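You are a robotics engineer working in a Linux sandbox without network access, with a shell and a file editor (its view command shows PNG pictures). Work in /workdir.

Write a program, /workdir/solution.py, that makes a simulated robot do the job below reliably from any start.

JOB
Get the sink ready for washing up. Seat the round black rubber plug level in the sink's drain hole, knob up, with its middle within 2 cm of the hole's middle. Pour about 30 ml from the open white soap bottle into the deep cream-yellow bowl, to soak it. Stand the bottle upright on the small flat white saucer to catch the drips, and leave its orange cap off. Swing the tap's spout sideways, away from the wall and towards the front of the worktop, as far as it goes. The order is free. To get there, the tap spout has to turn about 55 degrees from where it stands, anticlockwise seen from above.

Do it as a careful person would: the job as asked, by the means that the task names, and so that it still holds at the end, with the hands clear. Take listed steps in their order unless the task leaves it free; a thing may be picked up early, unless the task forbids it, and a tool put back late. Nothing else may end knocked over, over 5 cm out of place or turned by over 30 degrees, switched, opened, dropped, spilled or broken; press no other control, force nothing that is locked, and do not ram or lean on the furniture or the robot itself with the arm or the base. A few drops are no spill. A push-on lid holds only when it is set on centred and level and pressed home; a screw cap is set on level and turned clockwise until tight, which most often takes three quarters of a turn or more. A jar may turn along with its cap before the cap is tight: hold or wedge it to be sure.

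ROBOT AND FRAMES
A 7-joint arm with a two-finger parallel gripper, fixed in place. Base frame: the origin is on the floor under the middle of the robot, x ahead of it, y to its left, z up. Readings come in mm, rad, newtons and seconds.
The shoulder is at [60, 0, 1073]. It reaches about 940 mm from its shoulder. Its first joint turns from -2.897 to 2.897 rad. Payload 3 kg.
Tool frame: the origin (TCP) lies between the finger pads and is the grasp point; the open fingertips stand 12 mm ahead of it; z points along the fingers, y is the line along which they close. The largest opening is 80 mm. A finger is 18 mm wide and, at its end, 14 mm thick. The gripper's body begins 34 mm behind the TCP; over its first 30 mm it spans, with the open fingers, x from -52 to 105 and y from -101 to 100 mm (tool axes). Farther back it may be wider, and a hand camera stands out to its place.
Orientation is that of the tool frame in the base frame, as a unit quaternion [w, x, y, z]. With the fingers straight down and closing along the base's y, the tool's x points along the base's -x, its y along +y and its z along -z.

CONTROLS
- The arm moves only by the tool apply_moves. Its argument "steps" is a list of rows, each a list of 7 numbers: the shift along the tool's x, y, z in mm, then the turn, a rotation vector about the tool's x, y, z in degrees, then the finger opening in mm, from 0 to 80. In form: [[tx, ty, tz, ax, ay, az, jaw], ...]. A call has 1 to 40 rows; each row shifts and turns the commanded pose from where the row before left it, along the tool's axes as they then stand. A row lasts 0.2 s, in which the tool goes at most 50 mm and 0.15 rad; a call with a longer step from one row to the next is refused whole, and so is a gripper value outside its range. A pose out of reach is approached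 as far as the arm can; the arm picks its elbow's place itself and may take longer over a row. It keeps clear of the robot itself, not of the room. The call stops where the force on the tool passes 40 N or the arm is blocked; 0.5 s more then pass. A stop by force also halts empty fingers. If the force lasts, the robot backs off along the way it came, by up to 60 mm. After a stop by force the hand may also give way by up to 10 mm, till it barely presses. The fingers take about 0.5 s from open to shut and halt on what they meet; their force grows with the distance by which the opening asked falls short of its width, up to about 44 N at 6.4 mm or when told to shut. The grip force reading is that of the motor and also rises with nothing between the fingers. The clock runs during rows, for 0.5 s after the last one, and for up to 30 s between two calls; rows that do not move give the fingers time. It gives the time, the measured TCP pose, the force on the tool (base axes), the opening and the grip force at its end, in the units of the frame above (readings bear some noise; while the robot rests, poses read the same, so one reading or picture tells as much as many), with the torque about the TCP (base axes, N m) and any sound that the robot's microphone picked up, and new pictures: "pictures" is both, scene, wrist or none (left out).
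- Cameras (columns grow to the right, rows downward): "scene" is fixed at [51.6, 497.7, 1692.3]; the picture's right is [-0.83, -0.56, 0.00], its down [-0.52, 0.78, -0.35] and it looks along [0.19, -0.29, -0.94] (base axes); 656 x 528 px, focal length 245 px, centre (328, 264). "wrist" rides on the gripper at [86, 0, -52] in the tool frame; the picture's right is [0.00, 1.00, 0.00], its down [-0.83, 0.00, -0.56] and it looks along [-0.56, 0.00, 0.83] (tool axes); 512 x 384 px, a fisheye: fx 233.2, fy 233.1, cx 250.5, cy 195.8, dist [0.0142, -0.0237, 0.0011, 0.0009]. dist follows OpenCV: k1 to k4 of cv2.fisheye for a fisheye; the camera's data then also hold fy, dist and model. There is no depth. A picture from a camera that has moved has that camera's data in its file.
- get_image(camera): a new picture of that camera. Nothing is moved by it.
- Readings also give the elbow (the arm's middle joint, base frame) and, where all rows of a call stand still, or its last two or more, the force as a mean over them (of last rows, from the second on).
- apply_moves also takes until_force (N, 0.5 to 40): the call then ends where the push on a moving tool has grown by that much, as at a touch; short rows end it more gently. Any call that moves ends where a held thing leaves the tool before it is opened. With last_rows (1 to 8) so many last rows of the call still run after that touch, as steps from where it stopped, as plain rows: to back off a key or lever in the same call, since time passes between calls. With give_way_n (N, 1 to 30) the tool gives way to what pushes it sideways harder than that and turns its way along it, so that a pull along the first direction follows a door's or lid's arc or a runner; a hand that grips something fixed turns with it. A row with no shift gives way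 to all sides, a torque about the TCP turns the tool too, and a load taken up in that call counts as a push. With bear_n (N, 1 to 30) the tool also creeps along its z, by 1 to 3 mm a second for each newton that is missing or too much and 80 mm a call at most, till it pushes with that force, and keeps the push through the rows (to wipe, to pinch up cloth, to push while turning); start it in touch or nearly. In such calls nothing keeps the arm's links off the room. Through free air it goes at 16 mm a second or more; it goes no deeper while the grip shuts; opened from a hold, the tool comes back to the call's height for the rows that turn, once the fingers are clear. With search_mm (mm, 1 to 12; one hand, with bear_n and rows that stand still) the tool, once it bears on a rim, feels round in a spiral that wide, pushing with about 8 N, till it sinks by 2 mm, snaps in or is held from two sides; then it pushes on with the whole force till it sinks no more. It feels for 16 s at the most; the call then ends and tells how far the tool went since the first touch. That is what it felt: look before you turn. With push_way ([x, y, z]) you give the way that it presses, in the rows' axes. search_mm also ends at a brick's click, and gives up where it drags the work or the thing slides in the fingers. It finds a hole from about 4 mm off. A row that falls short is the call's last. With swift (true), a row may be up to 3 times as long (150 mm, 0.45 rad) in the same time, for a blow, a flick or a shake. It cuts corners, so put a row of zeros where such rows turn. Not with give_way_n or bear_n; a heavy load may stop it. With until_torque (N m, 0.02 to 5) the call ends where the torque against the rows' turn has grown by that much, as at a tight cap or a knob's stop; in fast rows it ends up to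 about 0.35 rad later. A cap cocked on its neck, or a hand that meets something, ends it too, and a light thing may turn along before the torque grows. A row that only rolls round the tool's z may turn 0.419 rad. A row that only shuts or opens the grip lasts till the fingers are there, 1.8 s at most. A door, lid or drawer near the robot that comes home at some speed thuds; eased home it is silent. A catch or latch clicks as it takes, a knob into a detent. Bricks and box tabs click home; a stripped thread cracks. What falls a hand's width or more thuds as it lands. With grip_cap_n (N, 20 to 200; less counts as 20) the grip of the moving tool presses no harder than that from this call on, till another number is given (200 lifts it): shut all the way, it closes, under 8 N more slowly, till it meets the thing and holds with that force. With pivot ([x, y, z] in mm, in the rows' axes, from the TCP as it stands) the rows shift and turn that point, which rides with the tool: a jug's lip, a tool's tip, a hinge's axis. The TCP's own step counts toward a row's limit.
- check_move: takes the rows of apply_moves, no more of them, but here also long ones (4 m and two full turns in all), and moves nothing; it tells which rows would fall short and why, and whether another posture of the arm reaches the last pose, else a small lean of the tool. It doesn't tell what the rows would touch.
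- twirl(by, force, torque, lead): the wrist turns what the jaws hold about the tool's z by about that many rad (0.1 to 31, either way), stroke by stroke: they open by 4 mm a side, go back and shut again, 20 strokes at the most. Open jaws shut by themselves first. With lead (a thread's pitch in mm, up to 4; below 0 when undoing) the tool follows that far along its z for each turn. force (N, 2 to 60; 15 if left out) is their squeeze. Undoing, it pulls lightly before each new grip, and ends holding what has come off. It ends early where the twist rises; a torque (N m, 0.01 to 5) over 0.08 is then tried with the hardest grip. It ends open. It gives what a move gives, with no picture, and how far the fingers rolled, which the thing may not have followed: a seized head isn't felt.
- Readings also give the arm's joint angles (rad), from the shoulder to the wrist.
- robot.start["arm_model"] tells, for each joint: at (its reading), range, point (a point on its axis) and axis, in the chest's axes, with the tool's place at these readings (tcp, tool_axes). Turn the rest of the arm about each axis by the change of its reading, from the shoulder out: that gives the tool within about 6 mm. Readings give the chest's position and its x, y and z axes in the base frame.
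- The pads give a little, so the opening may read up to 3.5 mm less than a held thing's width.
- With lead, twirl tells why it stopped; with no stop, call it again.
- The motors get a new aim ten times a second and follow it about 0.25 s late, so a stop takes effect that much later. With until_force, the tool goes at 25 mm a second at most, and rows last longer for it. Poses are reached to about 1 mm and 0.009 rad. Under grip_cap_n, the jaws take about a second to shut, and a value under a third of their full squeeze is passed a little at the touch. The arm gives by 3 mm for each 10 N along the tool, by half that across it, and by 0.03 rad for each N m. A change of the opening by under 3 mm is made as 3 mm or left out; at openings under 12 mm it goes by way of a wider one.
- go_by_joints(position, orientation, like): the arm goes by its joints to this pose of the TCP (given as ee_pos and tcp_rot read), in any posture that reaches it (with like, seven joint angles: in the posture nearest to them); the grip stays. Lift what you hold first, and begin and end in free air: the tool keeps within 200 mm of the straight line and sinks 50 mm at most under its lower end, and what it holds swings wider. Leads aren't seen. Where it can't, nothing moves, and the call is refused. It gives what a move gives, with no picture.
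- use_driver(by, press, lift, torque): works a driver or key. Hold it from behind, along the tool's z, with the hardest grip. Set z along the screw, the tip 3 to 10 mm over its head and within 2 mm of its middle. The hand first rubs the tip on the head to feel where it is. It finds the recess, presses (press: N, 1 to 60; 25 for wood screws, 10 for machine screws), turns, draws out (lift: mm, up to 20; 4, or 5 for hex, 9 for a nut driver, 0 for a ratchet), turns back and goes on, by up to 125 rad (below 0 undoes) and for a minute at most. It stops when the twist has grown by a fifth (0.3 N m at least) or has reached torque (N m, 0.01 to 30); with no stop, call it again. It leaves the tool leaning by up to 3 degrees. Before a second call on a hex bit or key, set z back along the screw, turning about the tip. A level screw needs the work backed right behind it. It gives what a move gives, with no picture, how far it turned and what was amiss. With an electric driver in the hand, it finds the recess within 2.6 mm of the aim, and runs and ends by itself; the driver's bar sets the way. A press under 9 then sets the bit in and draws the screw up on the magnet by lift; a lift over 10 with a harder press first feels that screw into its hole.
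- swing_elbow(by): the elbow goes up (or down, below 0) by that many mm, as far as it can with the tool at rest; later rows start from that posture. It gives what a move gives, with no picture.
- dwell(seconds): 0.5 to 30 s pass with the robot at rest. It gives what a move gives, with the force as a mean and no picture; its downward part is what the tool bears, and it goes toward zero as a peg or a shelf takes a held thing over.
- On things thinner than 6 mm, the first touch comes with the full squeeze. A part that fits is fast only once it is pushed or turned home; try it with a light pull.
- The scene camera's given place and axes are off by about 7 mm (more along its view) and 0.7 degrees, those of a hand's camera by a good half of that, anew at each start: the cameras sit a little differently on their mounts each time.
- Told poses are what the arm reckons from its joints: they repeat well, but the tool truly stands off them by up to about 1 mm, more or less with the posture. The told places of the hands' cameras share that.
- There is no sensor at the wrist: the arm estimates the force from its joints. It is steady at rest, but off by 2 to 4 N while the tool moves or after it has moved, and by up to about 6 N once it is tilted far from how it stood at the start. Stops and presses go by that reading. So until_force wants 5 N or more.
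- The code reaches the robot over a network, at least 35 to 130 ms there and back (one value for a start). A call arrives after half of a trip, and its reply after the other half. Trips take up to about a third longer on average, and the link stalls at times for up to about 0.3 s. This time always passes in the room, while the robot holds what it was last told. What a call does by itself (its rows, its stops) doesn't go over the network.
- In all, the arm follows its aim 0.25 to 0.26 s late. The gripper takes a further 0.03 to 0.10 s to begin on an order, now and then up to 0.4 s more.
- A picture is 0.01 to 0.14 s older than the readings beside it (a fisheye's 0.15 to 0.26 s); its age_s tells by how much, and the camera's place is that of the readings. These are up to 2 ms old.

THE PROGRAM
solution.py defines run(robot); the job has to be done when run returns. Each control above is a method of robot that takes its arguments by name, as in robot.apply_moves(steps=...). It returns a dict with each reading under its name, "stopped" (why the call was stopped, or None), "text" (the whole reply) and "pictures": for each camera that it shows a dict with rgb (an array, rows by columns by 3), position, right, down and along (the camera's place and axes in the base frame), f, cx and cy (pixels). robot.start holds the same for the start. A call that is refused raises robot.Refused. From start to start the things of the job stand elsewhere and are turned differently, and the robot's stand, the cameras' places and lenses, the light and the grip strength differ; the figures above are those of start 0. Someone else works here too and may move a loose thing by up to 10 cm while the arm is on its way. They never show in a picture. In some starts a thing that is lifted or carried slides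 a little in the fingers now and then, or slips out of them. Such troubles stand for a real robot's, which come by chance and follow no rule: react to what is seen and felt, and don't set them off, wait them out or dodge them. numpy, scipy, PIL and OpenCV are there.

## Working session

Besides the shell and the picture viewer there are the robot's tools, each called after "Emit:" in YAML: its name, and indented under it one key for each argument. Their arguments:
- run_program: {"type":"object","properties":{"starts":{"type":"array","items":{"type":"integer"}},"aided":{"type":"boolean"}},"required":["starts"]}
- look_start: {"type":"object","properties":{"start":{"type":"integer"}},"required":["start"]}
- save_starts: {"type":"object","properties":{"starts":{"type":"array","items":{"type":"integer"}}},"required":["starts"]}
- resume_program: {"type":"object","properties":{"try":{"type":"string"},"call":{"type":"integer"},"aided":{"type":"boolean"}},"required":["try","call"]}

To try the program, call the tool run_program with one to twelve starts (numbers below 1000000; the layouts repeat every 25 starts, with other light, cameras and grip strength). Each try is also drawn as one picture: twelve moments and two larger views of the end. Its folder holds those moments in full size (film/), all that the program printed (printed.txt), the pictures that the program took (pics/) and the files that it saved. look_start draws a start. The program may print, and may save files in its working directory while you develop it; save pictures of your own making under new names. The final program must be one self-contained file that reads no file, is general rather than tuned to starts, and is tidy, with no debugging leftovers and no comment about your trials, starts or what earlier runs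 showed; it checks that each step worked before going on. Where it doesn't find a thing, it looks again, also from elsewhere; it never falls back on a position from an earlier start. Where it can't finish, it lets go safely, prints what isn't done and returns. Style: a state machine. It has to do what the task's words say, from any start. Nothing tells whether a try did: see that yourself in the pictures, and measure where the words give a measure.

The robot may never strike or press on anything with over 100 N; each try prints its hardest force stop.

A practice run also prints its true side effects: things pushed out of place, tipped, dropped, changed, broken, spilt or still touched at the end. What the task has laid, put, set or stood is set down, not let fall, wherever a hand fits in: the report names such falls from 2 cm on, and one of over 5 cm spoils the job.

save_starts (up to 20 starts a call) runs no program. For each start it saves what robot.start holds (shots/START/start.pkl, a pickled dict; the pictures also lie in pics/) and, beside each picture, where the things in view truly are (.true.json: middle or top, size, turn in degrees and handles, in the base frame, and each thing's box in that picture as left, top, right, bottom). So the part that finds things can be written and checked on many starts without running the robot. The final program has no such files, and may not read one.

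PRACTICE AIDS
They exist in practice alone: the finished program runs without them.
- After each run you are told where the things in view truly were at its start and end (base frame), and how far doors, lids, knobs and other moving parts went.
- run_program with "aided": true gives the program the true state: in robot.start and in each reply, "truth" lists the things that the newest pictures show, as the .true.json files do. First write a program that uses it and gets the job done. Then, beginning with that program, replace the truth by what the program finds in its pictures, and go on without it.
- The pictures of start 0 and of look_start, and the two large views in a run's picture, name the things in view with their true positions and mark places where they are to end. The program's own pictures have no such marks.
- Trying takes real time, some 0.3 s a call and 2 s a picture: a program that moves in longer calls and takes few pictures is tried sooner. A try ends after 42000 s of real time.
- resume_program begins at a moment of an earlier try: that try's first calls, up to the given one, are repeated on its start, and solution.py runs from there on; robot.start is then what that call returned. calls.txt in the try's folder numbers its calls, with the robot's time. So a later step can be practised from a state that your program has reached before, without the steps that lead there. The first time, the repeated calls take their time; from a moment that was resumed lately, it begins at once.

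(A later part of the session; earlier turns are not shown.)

View /workdir/view/a.png

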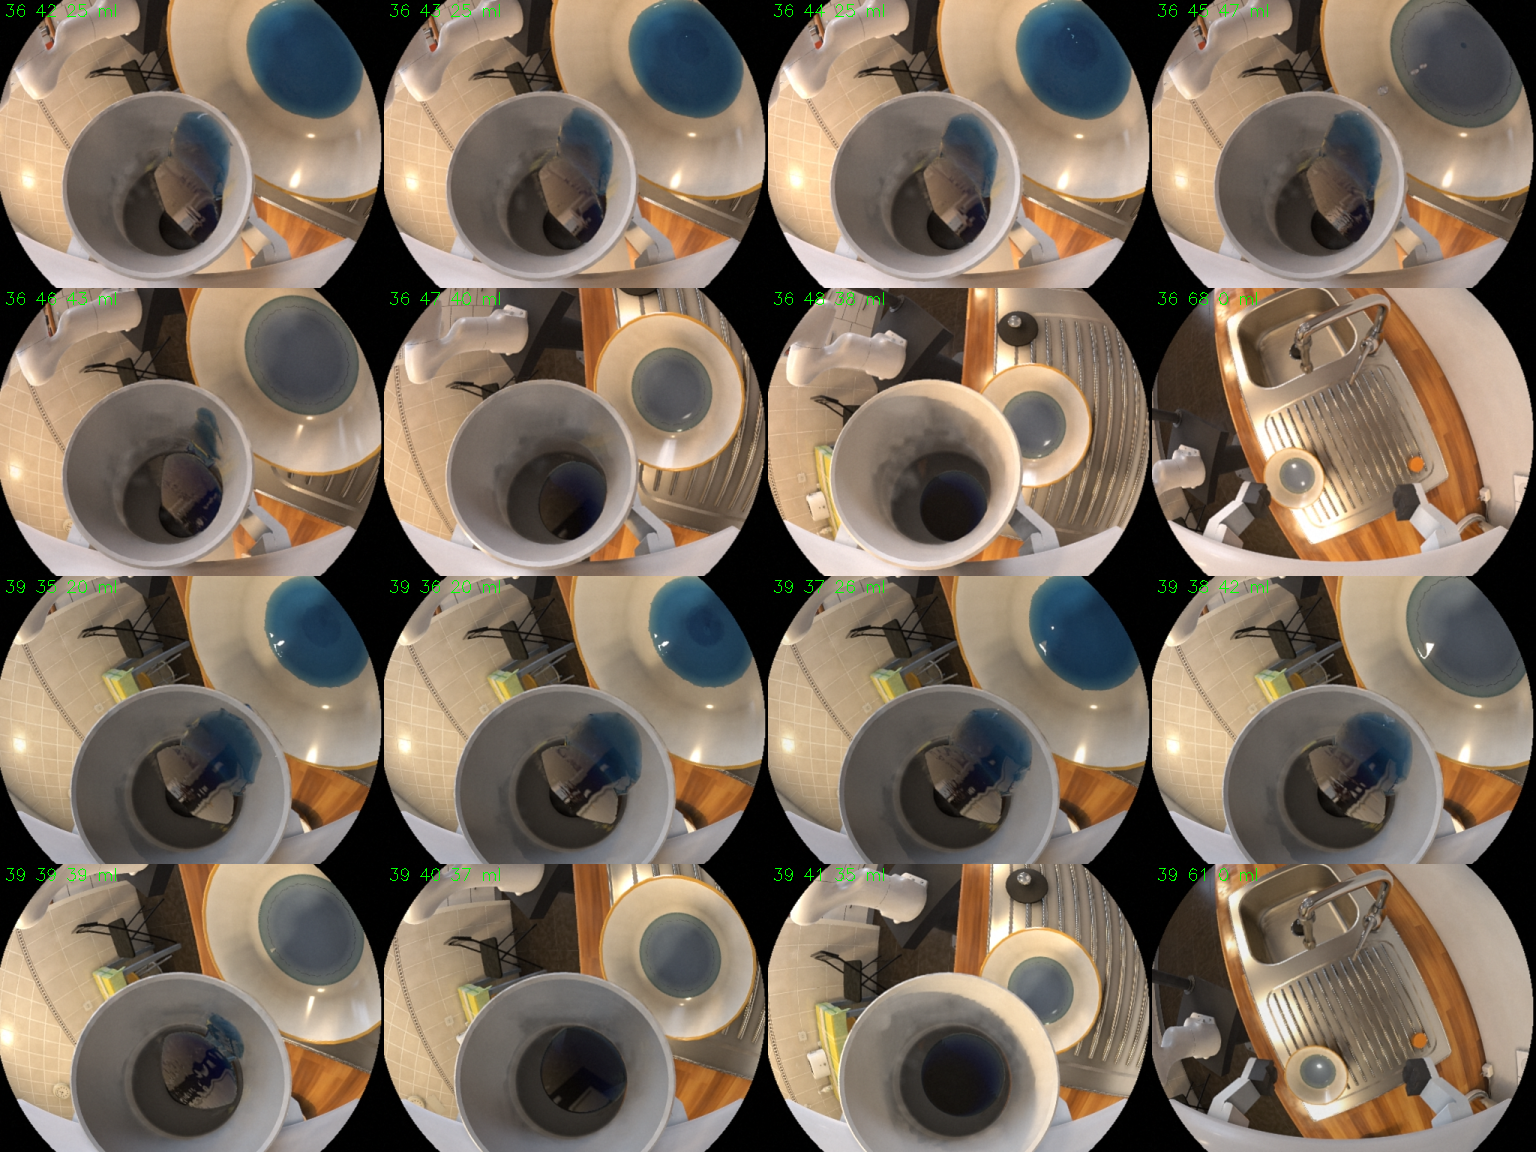

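```bash
cd /workdir && wc -l src/*.py && cat src/d_see.py
```

```text
   43 src/a_head.py
   95 src/b_geom.py
  350 src/c_plan.py
  341 src/d_see.py
  116 src/e_arm.py
  517 src/f_job.py
 1462 total
# ---------------------------------------------------------------------------------------------- pictures

class View:
    """One picture. Its layers are logarithms, so that a step in them doesn't depend on the exposure."""

    def __init__(self, picture, room, tool, balls):
        self.room, self.lens, self.tool = room, picture, tool
        self.name = 'wrist' if picture.get('model') == 'fisheye' else 'scene'
        axes = np.transpose([picture['right'], picture['down'], picture['along']])
        self.told = pose(Rotation.from_matrix(axes).as_matrix(), picture['position'])
        colour = np.log(cv2.GaussianBlur(picture['rgb'].astype(np.float32), (0, 0), 0.7) + 12)
        self.layers = {'light': colour.mean(2), 'warm': colour[..., 0] - colour[..., 2], 'red': colour[..., 0]}
        self.clear = self.unblocked(*balls)
        self.rises = {}

    @property
    def camera(self):
        return inv(self.room.frame) @ self.told @ self.room.mounts[self.name]

    def unblocked(self, centres, radii):
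        """The part of the picture that lies within the lens's circle and that the balls don't hide."""
        rows, columns = self.layers['light'].shape
        u, v = np.meshgrid(np.arange(1.5, columns, 4) - self.lens['cx'], np.arange(1.5, rows, 4) - self.lens['cy'])
        out = np.hypot(u, v) / self.lens['f'] + 1e-9
        angle = out if self.name == 'wrist' else np.arctan(out)
        rays = vectors(u, v, out * self.lens['f'] / np.tan(angle))
        centres = transform(inv(self.camera), centres)
        edge = np.sqrt(np.maximum((centres ** 2).sum(1) - radii ** 2, 1))
        clear = (rays / norm(rays, axis=-1, keepdims=True) @ centres.T < edge).all(-1) & (angle < 1.07)
        return cv2.resize(clear.astype(np.float32), (columns, rows))

    def project(self, points, camera=None):
        x, y, z = np.moveaxis(transform(inv(self.camera if camera is None else camera), points), -1, 0)
        if self.name == 'wrist':
            out = np.hypot(x, y) + 1e-9
            angle = np.minimum(np.arctan2(out, z), 1.5)
            scale = angle * np.polyval([*self.lens['dist'][::-1], 1], angle ** 2) / out
        else:
            scale = 1 / np.maximum(z, 1e-3)
        return np.stack([self.lens['cx'] + self.lens['f'] * scale * x,
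                         self.lens['cy'] + self.lens.get('fy', self.lens['f']) * scale * y], -1)

    def hide(self, points):
        """Leaves out what lies behind a convex thing."""
        cover = np.zeros_like(self.clear)
        cv2.fillConvexPoly(cover, cv2.convexHull(self.project(points).reshape(-1, 2).astype(np.int32)), 1)
        self.clear = self.clear * (1 - cv2.dilate(cover, np.ones((7, 7))))

    def sees(self, pixels):
        return sample(self.clear, pixels) > 0.9

    def rise(self, layer, blur):
        """The direction in which a layer rises, of length 1 at a clear edge and 0 where it is even."""
        if (layer, blur) not in self.rises:
            slope = np.dstack(np.gradient(cv2.GaussianBlur(self.layers[layer], (0, 0), blur))[::-1])
            self.rises[layer, blur] = slope / np.hypot(norm(slope, axis=2, keepdims=True), 0.027 / np.sqrt(blur))
        return self.rises[layer, blur]

    def agreement(self, edges, blur=0.8):
        """For edges (layer, points): how much of them has the layer rising to its right, and how much is in view."""
        total, seen = [], []
        for layer, points in edges:
            pixels = self.project(points)
            seen.append(self.sees(pixels))
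            total.append((sample(self.rise(layer, blur), pixels) * right_of(pixels)).sum(-1) * seen[-1])
        return np.concatenate(total, -1).mean(-1), np.concatenate(seen, -1).mean(-1)

    def snap(self, layer, pixels, reach):
        """The steepest rise within reach of each pixel of an edge: its place, direction and weight."""
        across, offsets = right_of(pixels), np.arange(-reach - 1, reach + 1.1, 0.25)
        line = pixels[:, None] + offsets[:, None] * across[:, None]
        levels = sample(self.layers[layer], line)
        slope = np.maximum(levels[:, 8:] - levels[:, :-8], 0) * np.exp(-(offsets[4:-4] / reach) ** 2 / 2)
        peak = slope.max(1)
        near = np.abs(offsets[4:-4] - offsets[4:-4][slope.argmax(1), None]) < 2
        shares = np.maximum(slope - 0.6 * peak[:, None], 0) * near + 1e-9
        offset = shares @ offsets[4:-4] / shares.sum(1)
        return pixels + offset[:, None] * across, across, self.sees(line).all(1) * peak / (peak + 0.06)


def sample(image, pixels):
    flat = np.clip(pixels, -9, 9999).reshape(-1, 2).astype(np.float32)
    block = np.pad(flat, ((0, -len(flat) % 1024), (0, 0))).reshape(-1, 1024, 2)
    values = cv2.remap(image, block, None, cv2.INTER_LINEAR)
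    return values.reshape((-1,) + image.shape[2:])[:len(flat)].reshape(pixels.shape[:-1] + image.shape[2:])


def right_of(pixels):
    """Unit vectors to the right of a curve in a picture."""
    along = np.gradient(pixels, axis=-2)
    return along[..., ::-1] * (-1, 1) / (norm(along, axis=-1, keepdims=True) + 1e-9)


def fit_edges(curves, spreads, reaches):
    """The parameters, near 0 within their spreads, that lay curves (view, layer, pixels) on edges in their pictures."""
    best = np.zeros(len(spreads))
    for reach in reaches:
        targets, across, weights = map(np.concatenate, zip(*[view.snap(layer, pixels, reach)
                                                             for view, layer, pixels in curves(best)]))

        def misses(values):
            off = ((np.concatenate([pixels for _, _, pixels in curves(values)]) - targets) * across).sum(1)
            softened = np.sign(off) * np.sqrt(np.log1p((off * 4 / reach) ** 2)) * reach / 4
            return np.r_[weights * softened, values / spreads]

        best = least_squares(misses, best, x_scale=spreads, max_nfev=12).x
    return best


def nudge(values):
    """A small change of pose, from three shifts and three turns in degrees."""
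    return pose(rotation_by(np.radians(values[3:])), values[:3])


# ---------------------------------------------------------------------------------------------- finding the sink

def sink_guess(views):
    """The sink's frame, in the views' present one, where a steel plate in a wooden worktop fits best; and how well."""
    cell, half = 12.0, 160
    x, y = np.meshgrid(*[np.arange(-half, half + 1) * cell] * 2)
    wood = np.zeros(x.shape, np.float32)
    for view in views:
        pixels = view.project(vectors(x, y, WORKTOP))
        near = norm(vectors(x, y, WORKTOP) - place_of(view.camera), axis=-1) < 2.6 * (view.camera[2, 3] - WORKTOP)
        warm, light = (sample(view.layers[layer], pixels) for layer in ('warm', 'light'))
        wood += np.tanh(np.minimum(6 * (warm - 0.65), 4 * (light - 4.0))) * view.sees(pixels) * near
    wood, best = np.clip(wood, -1, 1), (-np.inf, None)
    x, y = x[60:-60, 60:-60], y[60:-60, 60:-60]
    for heading in np.arange(-180, 180, 2.0):
        out, along, _ = np.moveaxis(transform(turn(Z, -heading), vectors(x, y, 0)), -1, 0)
        plate = np.maximum(np.abs(out - np.mean(PLATE_X)) - np.ptp(PLATE_X) / 2,
                           np.abs(along - np.mean(PLATE_Y)) - np.ptp(PLATE_Y) / 2)
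        pattern = np.where((plate > 0) & (out > FRONT) & (out < WALL), 1.0, -0.35) * (np.abs(plate - 30) < 130)
        fit = cv2.matchTemplate(wood, (pattern / np.abs(pattern).sum()).astype(np.float32), cv2.TM_CCORR)
        places = vectors(*np.meshgrid(*[np.arange(-60, 61) * cell] * 2), 0)
        fit[transform(turn(Z, -heading), places)[..., 0] < -FRONT] = -1
        if fit.max() > best[0]:
            best = fit.max(), upright(places.reshape(-1, 3)[fit.argmax()], heading)
    return best[1], best[0]


def plate_edges():
    corners = vectors(np.take(PLATE_X, [0, 1, 1, 0, 0]), np.take(PLATE_Y, [0, 0, 1, 1, 0]), PLATE - 0.5)
    return [('warm', a + np.linspace(0.06, 0.94, int(norm(b - a) / 12))[:, None] * (b - a))
            for a, b in zip(corners, corners[1:])]


def settle_sink(room, views, reaches):
    """Corrects the sink's frame and the cameras' mounts by the edges of the plate, and tells how well they fit."""
    edges, frame = plate_edges(), room.frame

    def adopt(values):
        room.frame = frame @ upright((*values[:2], 0), values[2])
        room.mounts = {'wrist': nudge(values[3:9]), 'scene': nudge(values[9:])}

    def curves(values):
        adopt(values)
        return [(view, layer, view.project(points)) for view in views for layer, points in edges]

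    adopt(fit_edges(curves, np.r_[30, 30, 3, [4] * 3, [0.4] * 3, [6] * 3, [0.6] * 3], reaches))
    total, seen = np.sum([view.agreement(edges) for view in views], 0)
    return total / (seen + 0.05)


def sight_balls(jaw):
    """Balls in the tool's frame that cover what the hand hides from its own camera."""
    palm = [(2, y, -53, 22) for y in np.linspace(-85, 85, 18)]
    fingers = [(0, side * (jaw / 2 + out), z, r) for side in (-1, 1)
               for out, z, r in ((6, 4, 13), (8, -8, 14), (16, -20, 15), (20, -32, 17), (8, -34, 14))]
    return np.array(palm + fingers, float)


# ---------------------------------------------------------------------------------------------- finding things

# Arcs (layer, radius, height, from, to, points), in degrees anticlockwise from the side that faces the camera.
# The layer rises outwards across an anticlockwise arc and inwards across a clockwise one.
ARCS = {'bottle': [('warm', 16.1, 171.5, -75, 75, 10), ('warm', 18.7, 170.2, 85, -85, 12),
                   ('light', 14.3, 187.5, -170, 170, 12)],
        'bowl': [('warm', 66.3, 57.3, -175, 175, 36)],
        'saucer': [('warm', 63.0, 20.0, -175, 175, 36)],
        'plug': [('light', 31.5, 1.8, -84, 84, 14), ('light', 31.2, 5.2, 96, 264, 14)],
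        'seated plug': [('light', 31.2, 5.2, 80, 280, 20), ('light', 9.6, 26.5, 175, -175, 14)],
        'cap': [('warm', 18.2, 0.5, 80, -80, 8), ('warm', 18.5, 13.0, 260, 100, 8)],
        'drain': [('light', 22.6, 0.0, -175, 175, 24), ('light', 19.0, 0.0, 175, -175, 24),
                  ('light', 41.6, 0.5, -175, 175, 24)],
        'held bottle': [('light', 14.3, 188.0, -175, 175, 30), ('light', 16.0, 188.0, 175, -175, 30),
                        ('warm', 18.7, 170.2, 45, -45, 10)],
        'held plug': [('light', 31.5, 1.8, -80, 80, 30)]}
BOTTLE_FLANKS = [((30.3, 12.0), (30.3, 105.0)), ((30.3, 122.0), (19.2, 158.0))]

# Where each thing is sought, as corners and a height.
COUNTER = ((FRONT, -1050), (320, -170))
GROUNDS = {'bowl': [(*COUNTER, PLATE)], 'saucer': [(*COUNTER, WORKTOP)], 'bottle': [(*COUNTER, PLATE)],
           'cap': [((-180, -570), (210, -200), PLATE)],
           'plug': [((FRONT, -690), (270, -170), PLATE), ((-130, -140), (140, 140), BASIN_FLOOR)]}


def edges_of(name, poses, view):
    """The edges (layer, points) that a thing shows in a view, for each of its poses."""
    x, y, z = np.moveaxis(transform(inv(poses), place_of(view.camera)[None]), -1, 0)

    def points(radius, height, degrees):
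        angle = np.arctan2(y, x) + np.radians(degrees)
        return transform(poses, vectors(radius * np.cos(angle), radius * np.sin(angle), height))

    edges = [(layer, points(radius, height, np.linspace(*span))) for layer, radius, height, *span in ARCS[name]]
    for low, high in BOTTLE_FLANKS if name == 'bottle' else []:
        (radius, height), slope = np.linspace(low, high, 6).T, (high[0] - low[0]) / (high[1] - low[1])
        aside = np.degrees(np.arccos(np.clip((radius + slope * (z - height)) / (np.hypot(x, y) + 1e-6), -1, 1)))
        edges += [('light', points(radius, height, -aside)), ('light', points(radius, height, aside)[..., ::-1, :])]
    return edges


def likeness(name, poses, views, blur=0.8):
    """How well the views show a thing at each pose, from about 0 to 1."""
    total, seen = np.sum([view.agreement(edges_of(name, poses, view), blur) for view in views], 0)
    return total / (seen + 0.2 * np.sqrt(len(views)))


def search(name, views, low, high, step, attitude=np.eye(4)):
    """The place between two corners where the views show a thing best, and how well they do."""
    places = vectors(*combinations(*[np.arange(a, b + 0.1, step) for a, b in zip(low, high)]))
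    scores = np.concatenate([likeness(name, upright(part) @ attitude, views)
                             for part in np.array_split(places, len(places) // 4000 + 1)])
    best = places[scores.argmax()]
    seen = refine(name, views, lambda values: upright(best + (*values, 0)) @ attitude, [4, 4])
    return place_of(seen @ inv(attitude)), likeness(name, seen, views)


def search_near(name, views, place, reach, step=2.0):
    return search(name, views, place - (reach, reach, 0), place + (reach, reach, 0), step)


def seek(name, views, attitude=np.eye(4)):
    """The best place for a thing on all its grounds, and how well the views show it there."""
    return max((search(name, views, (*low, height), (*high, height), 3.0, attitude)
                for low, high, height in GROUNDS[name]), key=lambda found: found[1])


def upset_attitude(heading):
    """How the disc of an upset plug lies: aslant with the knob at a heading or, with none, flat on the knob."""
    slant = np.eye(4) if heading is None else turn(Z, heading) @ turn(Y, -45)
    return shift(z=UPSET_HEIGHT) @ slant @ shift(z=-3.5)


def refine(name, views, pose_at, spreads, reaches=(4, 2)):
    """The pose, of those that pose_at gives for small parameters, that lays a thing's edges on the pictures."""
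    def curves(values):
        return [(view, layer, view.project(points))
                for view in views for layer, points in edges_of(name, pose_at(values), view)]

    return pose_at(fit_edges(curves, np.array(spreads, float), reaches))


def circle(radius, height=0.0, count=48):
    angle = np.linspace(0, 2 * np.pi, count, endpoint=False)
    return vectors(radius * np.cos(angle), radius * np.sin(angle), height)


def held_grip(name, view, grip, spans):
    """How a thing sits in the fingers, and how well that is seen.

    It is sought around a grip, within spans of its shifts ahead, aside and up and of its turn between the pads.
    """
    tool = inv(view.room.frame) @ view.tool

    def pose_at(values):
        ahead, aside, up, pivot = values
        return tool @ turn(Y, pivot) @ inv(grip) @ shift(ahead, aside, up)

    grid = np.array(combinations(*[np.arange(low, high + 0.1, 0.75) for low, high in spans]))
    best = grid[:, (likeness('held ' + name, pose_at(grid), [view], 2.5) - 0.005 * norm(grid, axis=0)).argmax()]
    spreads = [2 if high > low else 0.2 for low, high in spans]
    seen = refine('held ' + name, [view], lambda values: pose_at(best + values), spreads, (5, 3))
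    return inv(seen) @ tool, likeness('held ' + name, seen, [view], 1.5)


def plug_in_drain(views):
    """The pose of the plug at the drain, where it may have tipped, and how well the views show a dark disc there."""
    def pose_at(values):
        x, y, *tip = values
        return pose(rotation_by(np.radians(vectors(*tip, 0))), vectors(x, y, PLUG_SEAT))

    grid = np.array(combinations(*[np.arange(-18, 18.1, 2)] * 2, *[np.arange(-24, 24.1, 8)] * 2))
    best = grid[:, likeness('seated plug', pose_at(grid), views, 1.5).argmax()]
    seen = refine('seated plug', views, lambda values: pose_at(best + values), [2, 2, 5, 5])
    return seen, likeness('seated plug', seen, views) * (darkness(seen, views) > 0.5)


def sits_level(plug, degrees):
    return norm(place_of(plug)[:2]) < 10 and tilt_of(plug) < degrees


def darkness(plug, views):
    """How much darker the disc of a plug at a pose is than what lies around it."""
    darker = []
    for view in views:
        pixels = view.project(transform(plug, np.array([circle(25, 5), circle(52, -10)])))
        disc, around = sample(view.layers['light'], pixels)
        darker += list((around - disc)[view.sees(pixels).all(0)])
    return np.median(darker or [0])


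def spout_heading(views):
    """The heading at which the views show both edges of the spout best, and how well they do."""
    headings, total, seen = np.arange(SPOUT_BACK - 10, SPOUT_FRONT + 10, 0.5), 0, 0
    for view in views:
        view.hide(TAP + np.vstack([circle(12, 940), circle(12, 1080)]))
        for a, b, radius in SPOUT:
            axis = transform(upright(TAP, headings), np.linspace(a, b, 17)[4:-1])
            aside = np.cross(np.gradient(axis, axis=1), axis - place_of(view.camera))
            aside *= radius / norm(aside, axis=-1, keepdims=True)
            pixels = view.project(np.array([axis - aside, axis + aside]))
            edges = np.abs((sample(view.rise('light', 0.8), pixels) * right_of(pixels)).sum(-1))
            in_view = view.sees(pixels).all(0)
            total, seen = total + (edges.min(0) * in_view).mean(-1), seen + in_view.mean(-1)
    scores = total / (seen + 0.4)
    return headings[scores.argmax()], scores.max()


# ---------------------------------------------------------------------------------------------- watching the soap

def neck_warmth(view, bottle, side):
    """How warm in colour the low side of the tilted bottle's neck is; it drops as the blue soap runs in."""
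    angle, height = combinations(np.radians(side + np.arange(-24, 25, 6)), np.arange(166, 185, 2))
    wall = transform(bottle, vectors(MOUTH_RADIUS * np.cos(angle), MOUTH_RADIUS * np.sin(angle), height))
    return np.percentile(sample(view.layers['warm'], view.project(wall)), 15)


def soap_in_bowl(view, bowl):
    """The soap in the bowl in ml, from the radius of the strongest ring that is darker and bluer inside."""
    radii = np.arange(12, 58, 0.5)
    pixels = view.project(bowl + 14 * Z + radii[:, None, None] * circle(1, count=72))
    red, warm, seen = sample(view.layers['red'], pixels), sample(view.layers['warm'], pixels), view.sees(pixels)
    radii, seen = radii[2:-2], seen[4:] & seen[:-4]
    steps = np.clip(np.minimum(red[4:] - red[:-4], 2 * (warm[4:] - warm[:-4])), 0, 1)
    steps = (steps * seen).sum(1) / (seen.sum(1) + 6)
    if steps.max() < 0.14:
        return 0.0
    shares = np.maximum(steps - 0.6 * steps.max(), 0) * (np.abs(radii - radii[steps.argmax()]) < 3)
    return max(2.6 * (np.average(radii, weights=shares) - 29.6), 1.0)
```

```bash
cd /workdir && cat src/f_job.py
```

```text
# ---------------------------------------------------------------------------------------------- the job

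SOAP = 30.0
GOALS = {'soap': 'pouring the soap into the bowl', 'bottle': 'standing the bottle on the saucer',
         'plug': 'seating the plug', 'spout': 'swinging the spout to the front'}
NEEDS = {'soap': {'bottle', 'bowl'}, 'bottle': {'bottle', 'saucer'}, 'plug': {'plug'}, 'spout': set()}
TRIES = 8

# The likeness from which a thing counts as found, and points that span what it hides.
FOUND = {'bottle': 0.36, 'bowl': 0.5, 'saucer': 0.5, 'cap': 0.45, 'plug': 0.52, 'spout': 0.42}
HULLS = {'bottle': np.vstack([circle(17, MOUTH_HEIGHT), circle(19, 171), circle(30, 125), circle(30)]),
         'bowl': np.vstack([circle(68, 57), circle(35)]), 'plug': np.vstack([circle(33), circle(33, 6)])}

# How far a thing may sit from its grip: ahead, aside and up, and turned between the pads.
STANDING = [(-7, 7), (-5, 5), (-7, 7), (0, 0)]
CARRIED = {'bottle': [(0, 0), (-4.5, 4.5), (-27, 3), (-24, 18)], 'plug': [(-6, 6), (-3, 1), (-6, 3), (0, 0)]}


class Job:
    """The state machine. Each state returns the next one, or raises a Setback, which leads to recover."""

    def __init__(self, robot):
        self.robot = robot
        self.room = Room(robot.start['pictures']['scene']['position'])
        self.arm = Arm(robot, self.room)
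        self.planner, self.things = self.arm.planner, self.room.things
        self.first_views = [self.arm.view(picture) for picture in robot.start['pictures'].values()]
        self.sink_known = self.surveyed = False
        self.poured = self.seated = self.swung = False
        self.goal = self.name = None  # The goal at hand and the thing to take for it.
        self.plan = self.purpose = None  # How to take it, and the state that follows.
        self.order, self.tries = list(GOALS), dict.fromkeys([None, *GOALS], 0)
        self.moves_aside = {'bottle': 0, 'plug': 0}
        self.plug_sent = False  # Whether the plug was last on its way to the drain.
        self.upset, self.knob_heading = False, None  # Whether the plug lies on its knob, and how.
        self.grip = self.first_grip = self.first_width = None  # How the held thing sits, and how it sat at first.

    def run(self):
        state = self.find_sink
        while state and self.tries[None] < TRIES:
            try:
                state = state()
            except (Setback, self.robot.Refused) as setback:
                print(f'{state.__name__}: {setback}')
                self.tries[None] += self.goal is None
                state = self.recover
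        self.let_go()
        print('\n'.join('Not done: ' + GOALS[goal] for goal in self.undone()) or 'All done.')

    def undone(self):
        stood = NEEDS['bottle'] <= set(self.things) and norm((self.things['bottle'] - self.things['saucer'])[:2]) < 14
        done = {'soap': self.poured, 'bottle': stood, 'plug': self.seated, 'spout': self.swung}
        return [goal for goal in self.order if not done[goal]]

    def again(self, state, reason):
        """Goes back to a state, as long as the goal has tries left."""
        if self.tries[self.goal] >= TRIES:
            raise Setback(reason)
        print(f'Once more: {reason}.')
        self.tries[self.goal] += 1
        return state

    # ------------------------------------------------------------------------------------------ states

    def find_sink(self):
        """Finds the sink roughly, and rolls the hand for other views until it does."""
        self.room.frame = np.eye(4)
        self.room.mounts = {camera: np.eye(4) for camera in self.room.mounts}
        roll = -np.sign(self.arm.joints[6]) * 0.9 * np.eye(7)[6]
        for _ in range(4):
            frame, fit = sink_guess(self.first_views)
            if fit > 0.4:
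                self.room.frame = frame
                settle_sink(self.room, self.first_views, (16, 8, 4))
                return self.survey
            self.arm.go(self.planner.tool((self.arm.joints + roll)[None]))
            self.first_views += [self.arm.look(), self.arm.look('scene')]
        print("The sink isn't to be seen.")
        return None

    def survey(self):
        """Looks over the sink from above and places everything; from elsewhere too while something is missing."""
        self.goal, views, missing = None, [], ['spout', *GROUNDS]
        self.arm.grip(80)
        for swerve in (0, 35, -35):
            views += [self.arm.look() for poses in lookouts(swerve) if self.arm.reach(poses)]
            views.append(self.arm.look('scene'))
            if not self.sink_known:
                self.first_views += views
                if settle_sink(self.room, self.first_views, (12, 6, 3, 2, 2)) < 0.6:
                    raise Setback("the sink's edges don't fit the pictures")
                self.sink_known = True
            missing = [name for name in missing if not self.find(name, views)]
            if set(missing) <= {'cap'}:
                break
        for name in missing:
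            self.things.pop(name, None)
        self.seated &= 'plug' not in missing
        self.surveyed = True
        return self.choose

    def choose(self):
        """Picks the next goal. The job ends when a fresh survey leaves none that can be reached."""
        for self.goal in self.undone():
            if self.tries[self.goal] < TRIES and NEEDS[self.goal] <= set(self.things):
                self.tries[self.goal] += 1
                self.surveyed = False
                self.name = 'bottle' if self.goal == 'soap' else self.goal
                return self.swing_spout if self.goal == 'spout' else self.plan_grasp
        return None if self.surveyed else self.survey

    def plan_grasp(self):
        """Plans the grasp for the goal, or one that first moves the thing to where it is easier to take."""
        best, headings = np.inf, np.arange(-180, 180, 7.5)
        if self.name == 'plug' and self.upset:
            headings = HEADINGS if self.knob_heading is None else self.knob_heading + np.array([-6, 0, 6])
        for penalty, hold, tasks, purpose in self.options():
            plan = self.planner.pick(self.arm.joints, hold, tasks, headings) if best > penalty + 16 else None
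            if plan and plan.cost + penalty < best:
                best, self.plan, self.purpose = plan.cost + penalty, plan, purpose
        if best == np.inf:
            self.order.sort(key=lambda goal: goal == self.goal)  # The other goals may clear the way.
            raise Setback(f'no grasp of the {self.name} is in reach')
        return self.close_in

    def close_in(self):
        """Brings the open hand round the thing in stages, and starts over if the thing has been moved."""
        name, hold, planned, trail = self.name, self.plan.hold, self.things[self.name], []
        self.arm.grip(hold.opening)
        self.arm.travel(self.plan.hover)
        for stage in range(1, APPROACH_KEYS):
            trail.append(self.arm.tool)
            seen = self.plug_astray() or self.refind(name, [self.arm.look()])
            if not seen or norm(self.things[name] - planned) > 12:
                self.arm.go(trail[::-1], 25)
                if not self.refind(name, [self.arm.look(), self.arm.look('scene')], 130):
                    raise Setback(f'the {name} is no longer where it was')
                return self.again(self.plan_grasp, f'the {name} has been moved')
            grasp = upright(self.things[name], self.plan.heading) @ self.plan.grip
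            self.arm.go([approach(hold, grasp)[stage]], 20, until_force=15 if stage == APPROACH_KEYS - 1 else None)
        return self.grasp

    def grasp(self):
        """Shuts the fingers, checks what they hold and lifts it off."""
        name, hold, grip = self.name, self.plan.hold, self.plan.grip
        if name == 'bottle' and held_grip(name, self.arm.look(), grip, STANDING)[1] < 0.25:
            raise Setback("the bottle isn't between the fingers")
        self.plug_sent &= name != 'plug'
        self.arm.grip(0)
        self.arm.rest(0.5)
        if abs(self.arm.width - hold.width) > 4.5:
            raise Setback(f'the fingers have shut to {self.arm.width:.0f} mm, which is not on the {name}')
        if hold is BY_BODY:
            grip = held_grip(name, self.arm.look(), grip, STANDING)[0]
        self.grip, self.first_grip, self.first_width = grip, grip, self.arm.width
        self.arm.go([shift(z=14) @ self.arm.tool], 7)
        self.check_grip()
        return self.purpose

    def move_clear(self):
        """Puts the held thing down on a free spot of the drainer, and turns an upset plug over on the way."""
        self.moves_aside[self.name] += 1
        self.put_aside()
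        views = self.release()
        return self.choose if self.plan.hold is not BY_RIM and self.refind(self.name, views) else self.survey

    def pour(self):
        """Tilts the bottle over the bowl until the soap is at its neck, then tips it out in small doses."""
        routes = pour_routes(self.things['bowl'])
        number = self.start_route(routes, release=False)
        pouring = Pouring(self, POUR_HEADINGS[number], POUR_SIDES[number])
        try:
            self.poured = pouring.prime() and pouring.dose()
        finally:
            pouring.right()
        if self.poured:
            self.goal = 'bottle'
            return self.stand_bottle if 'saucer' in self.things else self.move_clear
        if not self.refind('bowl', pouring.views + [self.arm.look('scene')], 130):
            raise Setback('the bowl is no longer where it was')
        return self.again(self.pour, 'the bowl has been moved')

    def stand_bottle(self):
        """Sets the bottle down in the middle of the saucer."""
        routes, doubting = self.goal_routes(), self.tries['bottle'] < TRIES / 2
        above, over = routes[self.start_route(routes)]
        if doubting and self.saucer_gone():
            return self.again(self.follow_saucer, 'the saucer has been moved')
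        height = self.lower(over) - self.things['saucer'][2]
        if doubting and abs(height - SAUCER_FLOOR) > 5:
            self.carry([above])
            return self.again(self.follow_saucer, "the saucer isn't under the bottle")
        self.things['bottle'] = self.things['saucer'] + SAUCER_FLOOR * Z
        views = self.release()
        if not self.refind('bottle', views):
            raise Setback("the bottle isn't standing where it was put")
        self.hide_things(views, ['bottle'])
        if not self.refind('saucer', views, 130) or 'bottle' in self.undone():
            raise Setback("the bottle isn't in the middle of the saucer")
        return self.choose

    def follow_saucer(self):
        """Takes the bottle aside to see where the saucer is now."""
        here = self.arm.tool @ inv(self.grip)
        self.start_route(stack([here @ shift(*combinations([-80, 0], [-220, 220]), 30)] * 2), release=False)
        if not self.refind('saucer', [self.check_grip(), self.past_load(self.arm.look('scene'))], 130):
            raise Setback('the saucer is no longer where it was')
        return self.stand_bottle

    def seat_plug(self):
        """Takes the plug down to the drain, which it sights on the way, and seats it."""
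        routes, views, self.plug_sent = self.goal_routes(), [], True
        route = routes[self.start_route(routes)]
        for key in route[-4:-1]:
            self.carry([key])
            views.append(self.check_grip())
        drain, fit = search_near('drain', views, BASIN_FLOOR * Z, 8, 1)
        drain = drain[:2] if fit > 0.35 else (0, 0)  # Where the chrome mirrors the hand, the sink's edges place it.
        if abs(self.lower(shift(*drain) @ route[-1]) - PLUG_SEAT) > 6:
            raise Setback("the plug doesn't come down on the drain")
        self.things['plug'] = vectors(*drain, PLUG_SEAT)
        plug, fit = plug_in_drain(self.release()[-1:])
        self.seated = fit > 0.65 and sits_level(plug, 8)
        if not self.seated:
            raise Setback("the plug isn't seen to sit level in the drain")
        return self.choose

    def swing_spout(self):
        """Takes the spout between loose fingers and leads it round until it meets its stop."""
        if self.room.spout is None:
            raise Setback("the spout isn't to be seen")
        routes, grips = spout_routes(self.room.spout)
        q, which = self.planner.postures(routes[:, 0], 20)
        cost = self.planner.follow(q, interpolate(routes[which], 30, 15), 70, 'spout', lenient=False)[0]
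        cost += self.planner.effort(q - self.arm.joints) + 4 * np.abs(grips[which, 2, 1])
        if not np.isfinite(cost).any():
            raise Setback('the spout is out of reach')
        grip = grips[which[cost.argmin()]]
        self.arm.grip(70)
        self.arm.travel(q[cost.argmin()])
        self.arm.go([upright(TAP, self.room.spout) @ grip], 20, until_force=15)
        self.arm.grip(0)
        self.arm.rest(0.5)
        if not 16 < self.arm.width < 28:
            raise Setback(f'the fingers have shut to {self.arm.width:.0f} mm, which is not on the spout')
        self.arm.grip(self.arm.width + 7)
        for force in (12, 22, 32):
            arc = upright(TAP, np.linspace(self.room.spout, SPOUT_FRONT + 12, 20)[1:])
            stopped = self.arm.feel(arc @ grip, force, 4)
            self.room.spout = heading_of(self.arm.tool @ inv(grip)) % 360
            self.swung = stopped and self.room.spout > SPOUT_FRONT - 1.5
            if self.swung:
                break
        self.room.spout = min(self.room.spout, SPOUT_FRONT)
        self.arm.grip(70)
        self.arm.go([self.arm.tool @ shift(z=-80)], 20)
        if not self.swung:
            raise Setback("the spout hasn't come to its stop")
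        return self.choose

    def recover(self):
        """Gets the hand empty and clear after a setback, and has everything looked for anew."""
        self.goal = None
        if not self.sink_known:
            return self.find_sink
        self.arm.rest(1.0)
        if self.holding() and not self.over_free_ground():
            with suppress(Setback):
                self.put_aside()
        self.let_go()
        with suppress(Setback):
            self.arm.withdraw(warily=True)
        return self.survey

    # ------------------------------------------------------------------------------------------ looking

    def find(self, name, views):
        """Places the spout or a loose thing anew by some views, and tells whether they show it."""
        if name == 'spout':
            heading, fit = spout_heading(views)
            if fit > FOUND[name]:
                self.room.spout, self.swung = heading, self.swung and heading > SPOUT_FRONT - 5
            return fit > FOUND[name]
        if name == 'plug':
            return self.find_plug(views)
        place, fit = seek(name, views)
        if name == 'bottle' and 'saucer' in self.things:
            floor = self.things['saucer'] + SAUCER_FLOOR * Z
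            on_saucer, its_fit = search_near(name, views, floor, 36)
            if its_fit > fit or norm(place - floor) < 40:
                place, fit = on_saucer, its_fit
        if fit > FOUND[name]:
            self.things[name] = place
        return fit > FOUND[name]

    def find_plug(self, views):
        """Seeks the plug at the drain and, unless it is known to sit there, upright or upset anywhere else."""
        plug, fit = plug_in_drain(views)
        best = fit + 0.15 * self.plug_sent  # The drain's rim blurs the edges of a plug in it.
        level = best > FOUND['plug'] and sits_level(plug, 15)
        if self.seated and level:
            return True
        self.things['plug'] = place_of(plug @ shift(z=KNOB_HEIGHT)) - KNOB_HEIGHT * Z
        self.seated, self.upset = level, False
        self.hide_things(views, ['bottle', 'bowl'])
        for upset, heading in [(False, None), (True, None), *((True, heading) for heading in HEADINGS[::2])]:
            attitude = upset_attitude(heading) if upset else np.eye(4)
            place, fit = seek('plug', views, attitude)
            if fit > best and norm(place[:2]) > 20 and darkness(upright(place) @ attitude, views) > 0.3:
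                best, self.things['plug'] = fit, place
                self.seated, self.upset, self.knob_heading = False, upset, heading
            if best > 0.75 and not self.upset:
                break
        return best > FOUND['plug']

    def refind(self, name, views, reach=24):
        """Corrects a thing's place by some views, and tells whether they show it within reach of the last one."""
        place, fit = search_near(name, views, self.things[name], reach)
        found = fit > (0.27 if norm(place - self.things[name]) < 5 else min(FOUND[name], 0.45))
        if found:
            self.things[name] = place
        return found

    def hide_things(self, views, names):
        for view in views:
            for name in set(names) & set(self.things):
                view.hide(self.things[name] + HULLS[name])

    def past_load(self, view):
        """The view without the part that the held thing hides."""
        view.hide(transform(self.arm.tool @ inv(self.grip), HULLS[self.name]))
        return view

    def saucer_gone(self):
        """Whether the scene camera has the saucer's place in view and doesn't see it there."""
        view, place = self.past_load(self.arm.look('scene')), self.things['saucer']
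        if view.agreement(edges_of('saucer', upright(place), view))[1] < 0.4:
            return False
        seen, fit = search_near('saucer', [view], place, 24)
        return fit < 0.35 or norm(seen - place) > 16

    # ------------------------------------------------------------------------------------------ handling

    def holding(self):
        return self.grip is not None and self.arm.width > 10

    def check_grip(self, after=0.5):
        """Corrects the grip by a look at the held thing, and returns the view past it."""
        view, hold = self.arm.look(after=after), self.plan.hold
        _, y, z = place_of(self.arm.tool)
        if self.arm.width < self.first_width - 4:
            raise Setback(f'the {self.name} has slipped')
        if hold is BY_BODY or (hold is BY_KNOB and y > -100 and z > 860):  # Lower down, the steel mirrors the plug.
            grip, fit = held_grip(self.name, view, self.first_grip, CARRIED[self.name])
            if fit > (0.3 if hold is BY_BODY else 0.65):
                self.grip = grip
        if self.goal == 'soap' and self.tries['soap'] < TRIES / 2 and self.grip[2, 3] > self.first_grip[2, 3] + 8:
            raise Setback('the bottle has slid too far down to pour well')
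        return self.past_load(view)

    def plug_astray(self):
        """Whether the thing at hand is a plug that lies upset or in the basin, where only a survey can place it."""
        return self.name == 'plug' and (self.upset or self.things['plug'][2] < PLATE - 50)

    def options(self):
        """The ways to go about the goal, best first: a penalty, a hold, what has to follow and the state for it."""
        if self.plug_astray():
            holds = [BY_RIM] if self.upset else [BY_KNOB, BY_KNOB_ASLANT]
            return [(0, hold, [(self.clear_routes(hold), True)], self.move_clear) for hold in holds]
        to_goal = [(self.goal_routes(), True)] if self.name == 'plug' or 'saucer' in self.things else []
        if self.goal == 'soap':
            to_bowl = [(pour_routes(self.things['bowl']), False)]
            options = [(0, BY_BODY, to_bowl + to_goal, self.pour), (60, BY_BODY, to_bowl, self.pour)]
        elif self.goal == 'bottle':
            options = [(0, BY_BODY, to_goal, self.stand_bottle), (5, BY_NECK, to_goal, self.stand_bottle)]
        else:
            options = [(0, BY_KNOB, to_goal, self.seat_plug)]
        moves, hold = self.moves_aside[self.name], BY_NECK if self.name == 'bottle' else BY_KNOB_ASLANT
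        if moves < 3:
            options.append((10 + 90 * moves, hold, [(self.clear_routes(hold), True)], self.move_clear))
        return sorted(options, key=lambda option: option[0])

    def goal_routes(self):
        """The routes of the thing at hand to where it is to end."""
        if self.name == 'bottle':
            return put_routes(self.things['saucer'] + SAUCER_FLOOR * Z, CARRY_HEIGHTS[:1])
        return drain_routes()

    def clear_routes(self, hold):
        routes = free_routes(self.room, hold.name)
        return routes @ TURN_OVER if hold is BY_RIM else routes

    def carry(self, keys):
        self.arm.go(keys, 30, 6, self.grip)

    def start_route(self, routes, release=True):
        """Carries the held thing to the start of the best route, and returns that route's number."""
        cost = self.planner.carry(self.arm.joints[None], self.grip[None], self.plan.hold, routes, release)[0][0]
        if not np.isfinite(cost).any():
            raise Setback(f'no free way for the {self.name}')
        for key in lead_in(self.arm.tool @ inv(self.grip), routes[cost.argmin(), 0])[1:]:
            if not np.allclose(key, self.arm.tool @ inv(self.grip), atol=0.02 + 4 * np.eye(4)[3]):
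                self.carry([key])
                self.check_grip()
        return cost.argmin()

    def lower(self, over):
        """Lowers the held thing by way of a pose until it is borne, and returns the height of its foot."""
        self.arm.go([over], 20, 6, self.grip)
        self.check_grip()
        self.carry([over])
        if not self.arm.feel([shift(z=-SET_DOWN - 18) @ self.arm.tool], 7):
            raise Setback(f'nothing bears the {self.name}')
        return (self.arm.tool @ inv(self.grip))[2, 3]

    def put_aside(self):
        routes = self.clear_routes(self.plan.hold)
        over = routes[self.start_route(routes), -1]
        self.lower(over)
        self.things[self.name] = vectors(*place_of(over)[:2], PLATE)

    def release(self):
        """Opens the hand, draws it back and returns the views on the way."""
        self.arm.grip(self.plan.hold.opening)
        self.grip, views = None, []
        for _ in range(2):
            self.arm.go([self.arm.tool @ shift(z=-WITHDRAWAL / 2)], 20)
            views.append(self.arm.look())
        return views

    def over_free_ground(self):
        """Whether the held thing can be set down straight below: on the counter, or the plug in the basin."""
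        x, y, z = place_of(self.arm.tool @ inv(self.grip))
        beside = self.room.distance(vectors(x, y, PLATE + 8), self.name, np.inf) > OUTLINES[self.name][0][0] + 3
        return z < PLATE - 20 or (beside and x > FRONT + 45 and y < -215)

    def let_go(self):
        """Sets down what the hand still holds, and opens it."""
        if self.holding():
            self.arm.feel([shift(z=-230) @ self.arm.tool], 7, 4)
        self.arm.grip(max(self.arm.jaw, 44 if self.name == 'plug' and self.arm.width < 40 else 80))
        self.grip = None


class Pouring:
    """Works the held bottle over the bowl, with the lip over the bowl's middle at every tilt."""

    def __init__(self, job, heading, side):
        self.job, self.arm, self.heading, self.side = job, job.arm, heading, side
        self.bowl, self.grip = job.things['bowl'], job.grip
        self.tilt, self.soap, self.views = 0.0, 0.0, []

    def pose(self, tilt):
        return pouring_pose(self.bowl, self.heading, self.side, tilt)

    def tip(self, tilt):
        keys = self.pose(np.linspace(self.tilt, tilt, 2 + int(abs(tilt - self.tilt) / 8))[1:])
        self.tilt = tilt
        self.arm.go(keys, 25, 4, self.grip)

    def watch(self, after):
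        """Looks into the bowl and notes the soap in it. Returns the view, or None if the bowl isn't under the lip."""
        view = self.job.check_grip(after)
        near = upright(search_near('bowl', [view], self.bowl, 12, 1.5)[0])
        bowl = refine('bowl', [view], lambda values: near @ shift(*values), [4, 4, 6])
        fit, seen = view.agreement(edges_of('bowl', bowl, view), 1.5)
        if seen > 0.1 and fit < 0.45 * seen:
            return None
        self.soap = soap_in_bowl(view, place_of(bowl) if seen > 0.1 else self.bowl)
        return view

    def prime(self):
        """Tilts until the soap runs into the neck. Tells whether the bowl has stayed in its place."""
        dry = None
        for tilt in [50, *np.arange(62, 71, 4), *np.arange(72, 100, 1.5)]:
            self.tip(tilt)
            view = self.watch(0.8)
            if not view:
                return False
            self.grip = self.job.grip
            warmth = neck_warmth(view, self.arm.tool @ inv(self.grip), self.side)
            if dry is None:
                dry, before = warmth, self.soap
            elif warmth < dry - 0.25 or self.soap > before + 3:
                return True
        raise Setback('no soap comes')

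    def dose(self):
        """Dips the bottle briefly, a little deeper while little comes, until the bowl holds enough."""
        depth, deepest = self.tilt, self.tilt + 14
        while self.soap < SOAP - 2.5:
            if depth > deepest:
                raise Setback('too little soap comes')
            before, self.tilt = self.soap, depth - 3
            dip = np.array([depth] * (5 if before < SOAP / 2 else 3) + [self.tilt])
            stopped = self.arm.run(self.pose(dip) @ self.grip)
            if stopped:
                raise Setback(stopped)
            if not self.watch(1.0):
                return False
            depth += 0.8 if not self.soap else 0.3 if self.soap < before + 2 else 0
            if tilt_of(self.grip @ inv(self.job.grip)) > 3:  # The bottle has turned between the pads.
                self.grip, depth = self.job.grip, depth - 2.5
        print(f'Poured about {self.soap:.0f} ml.')
        return True

    def right(self):
        """Stands the bottle up again, with pauses for the lip to drain, and keeps the views of the bowl on the way."""
        for tilt in (self.tilt - 7, 62, 45):
            if 0 < tilt < self.tilt:
                self.tip(tilt)
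                self.views.append(self.job.past_load(self.arm.look(after=1.5)))
        self.tip(0)


def run(robot):
    Job(robot).run()
```

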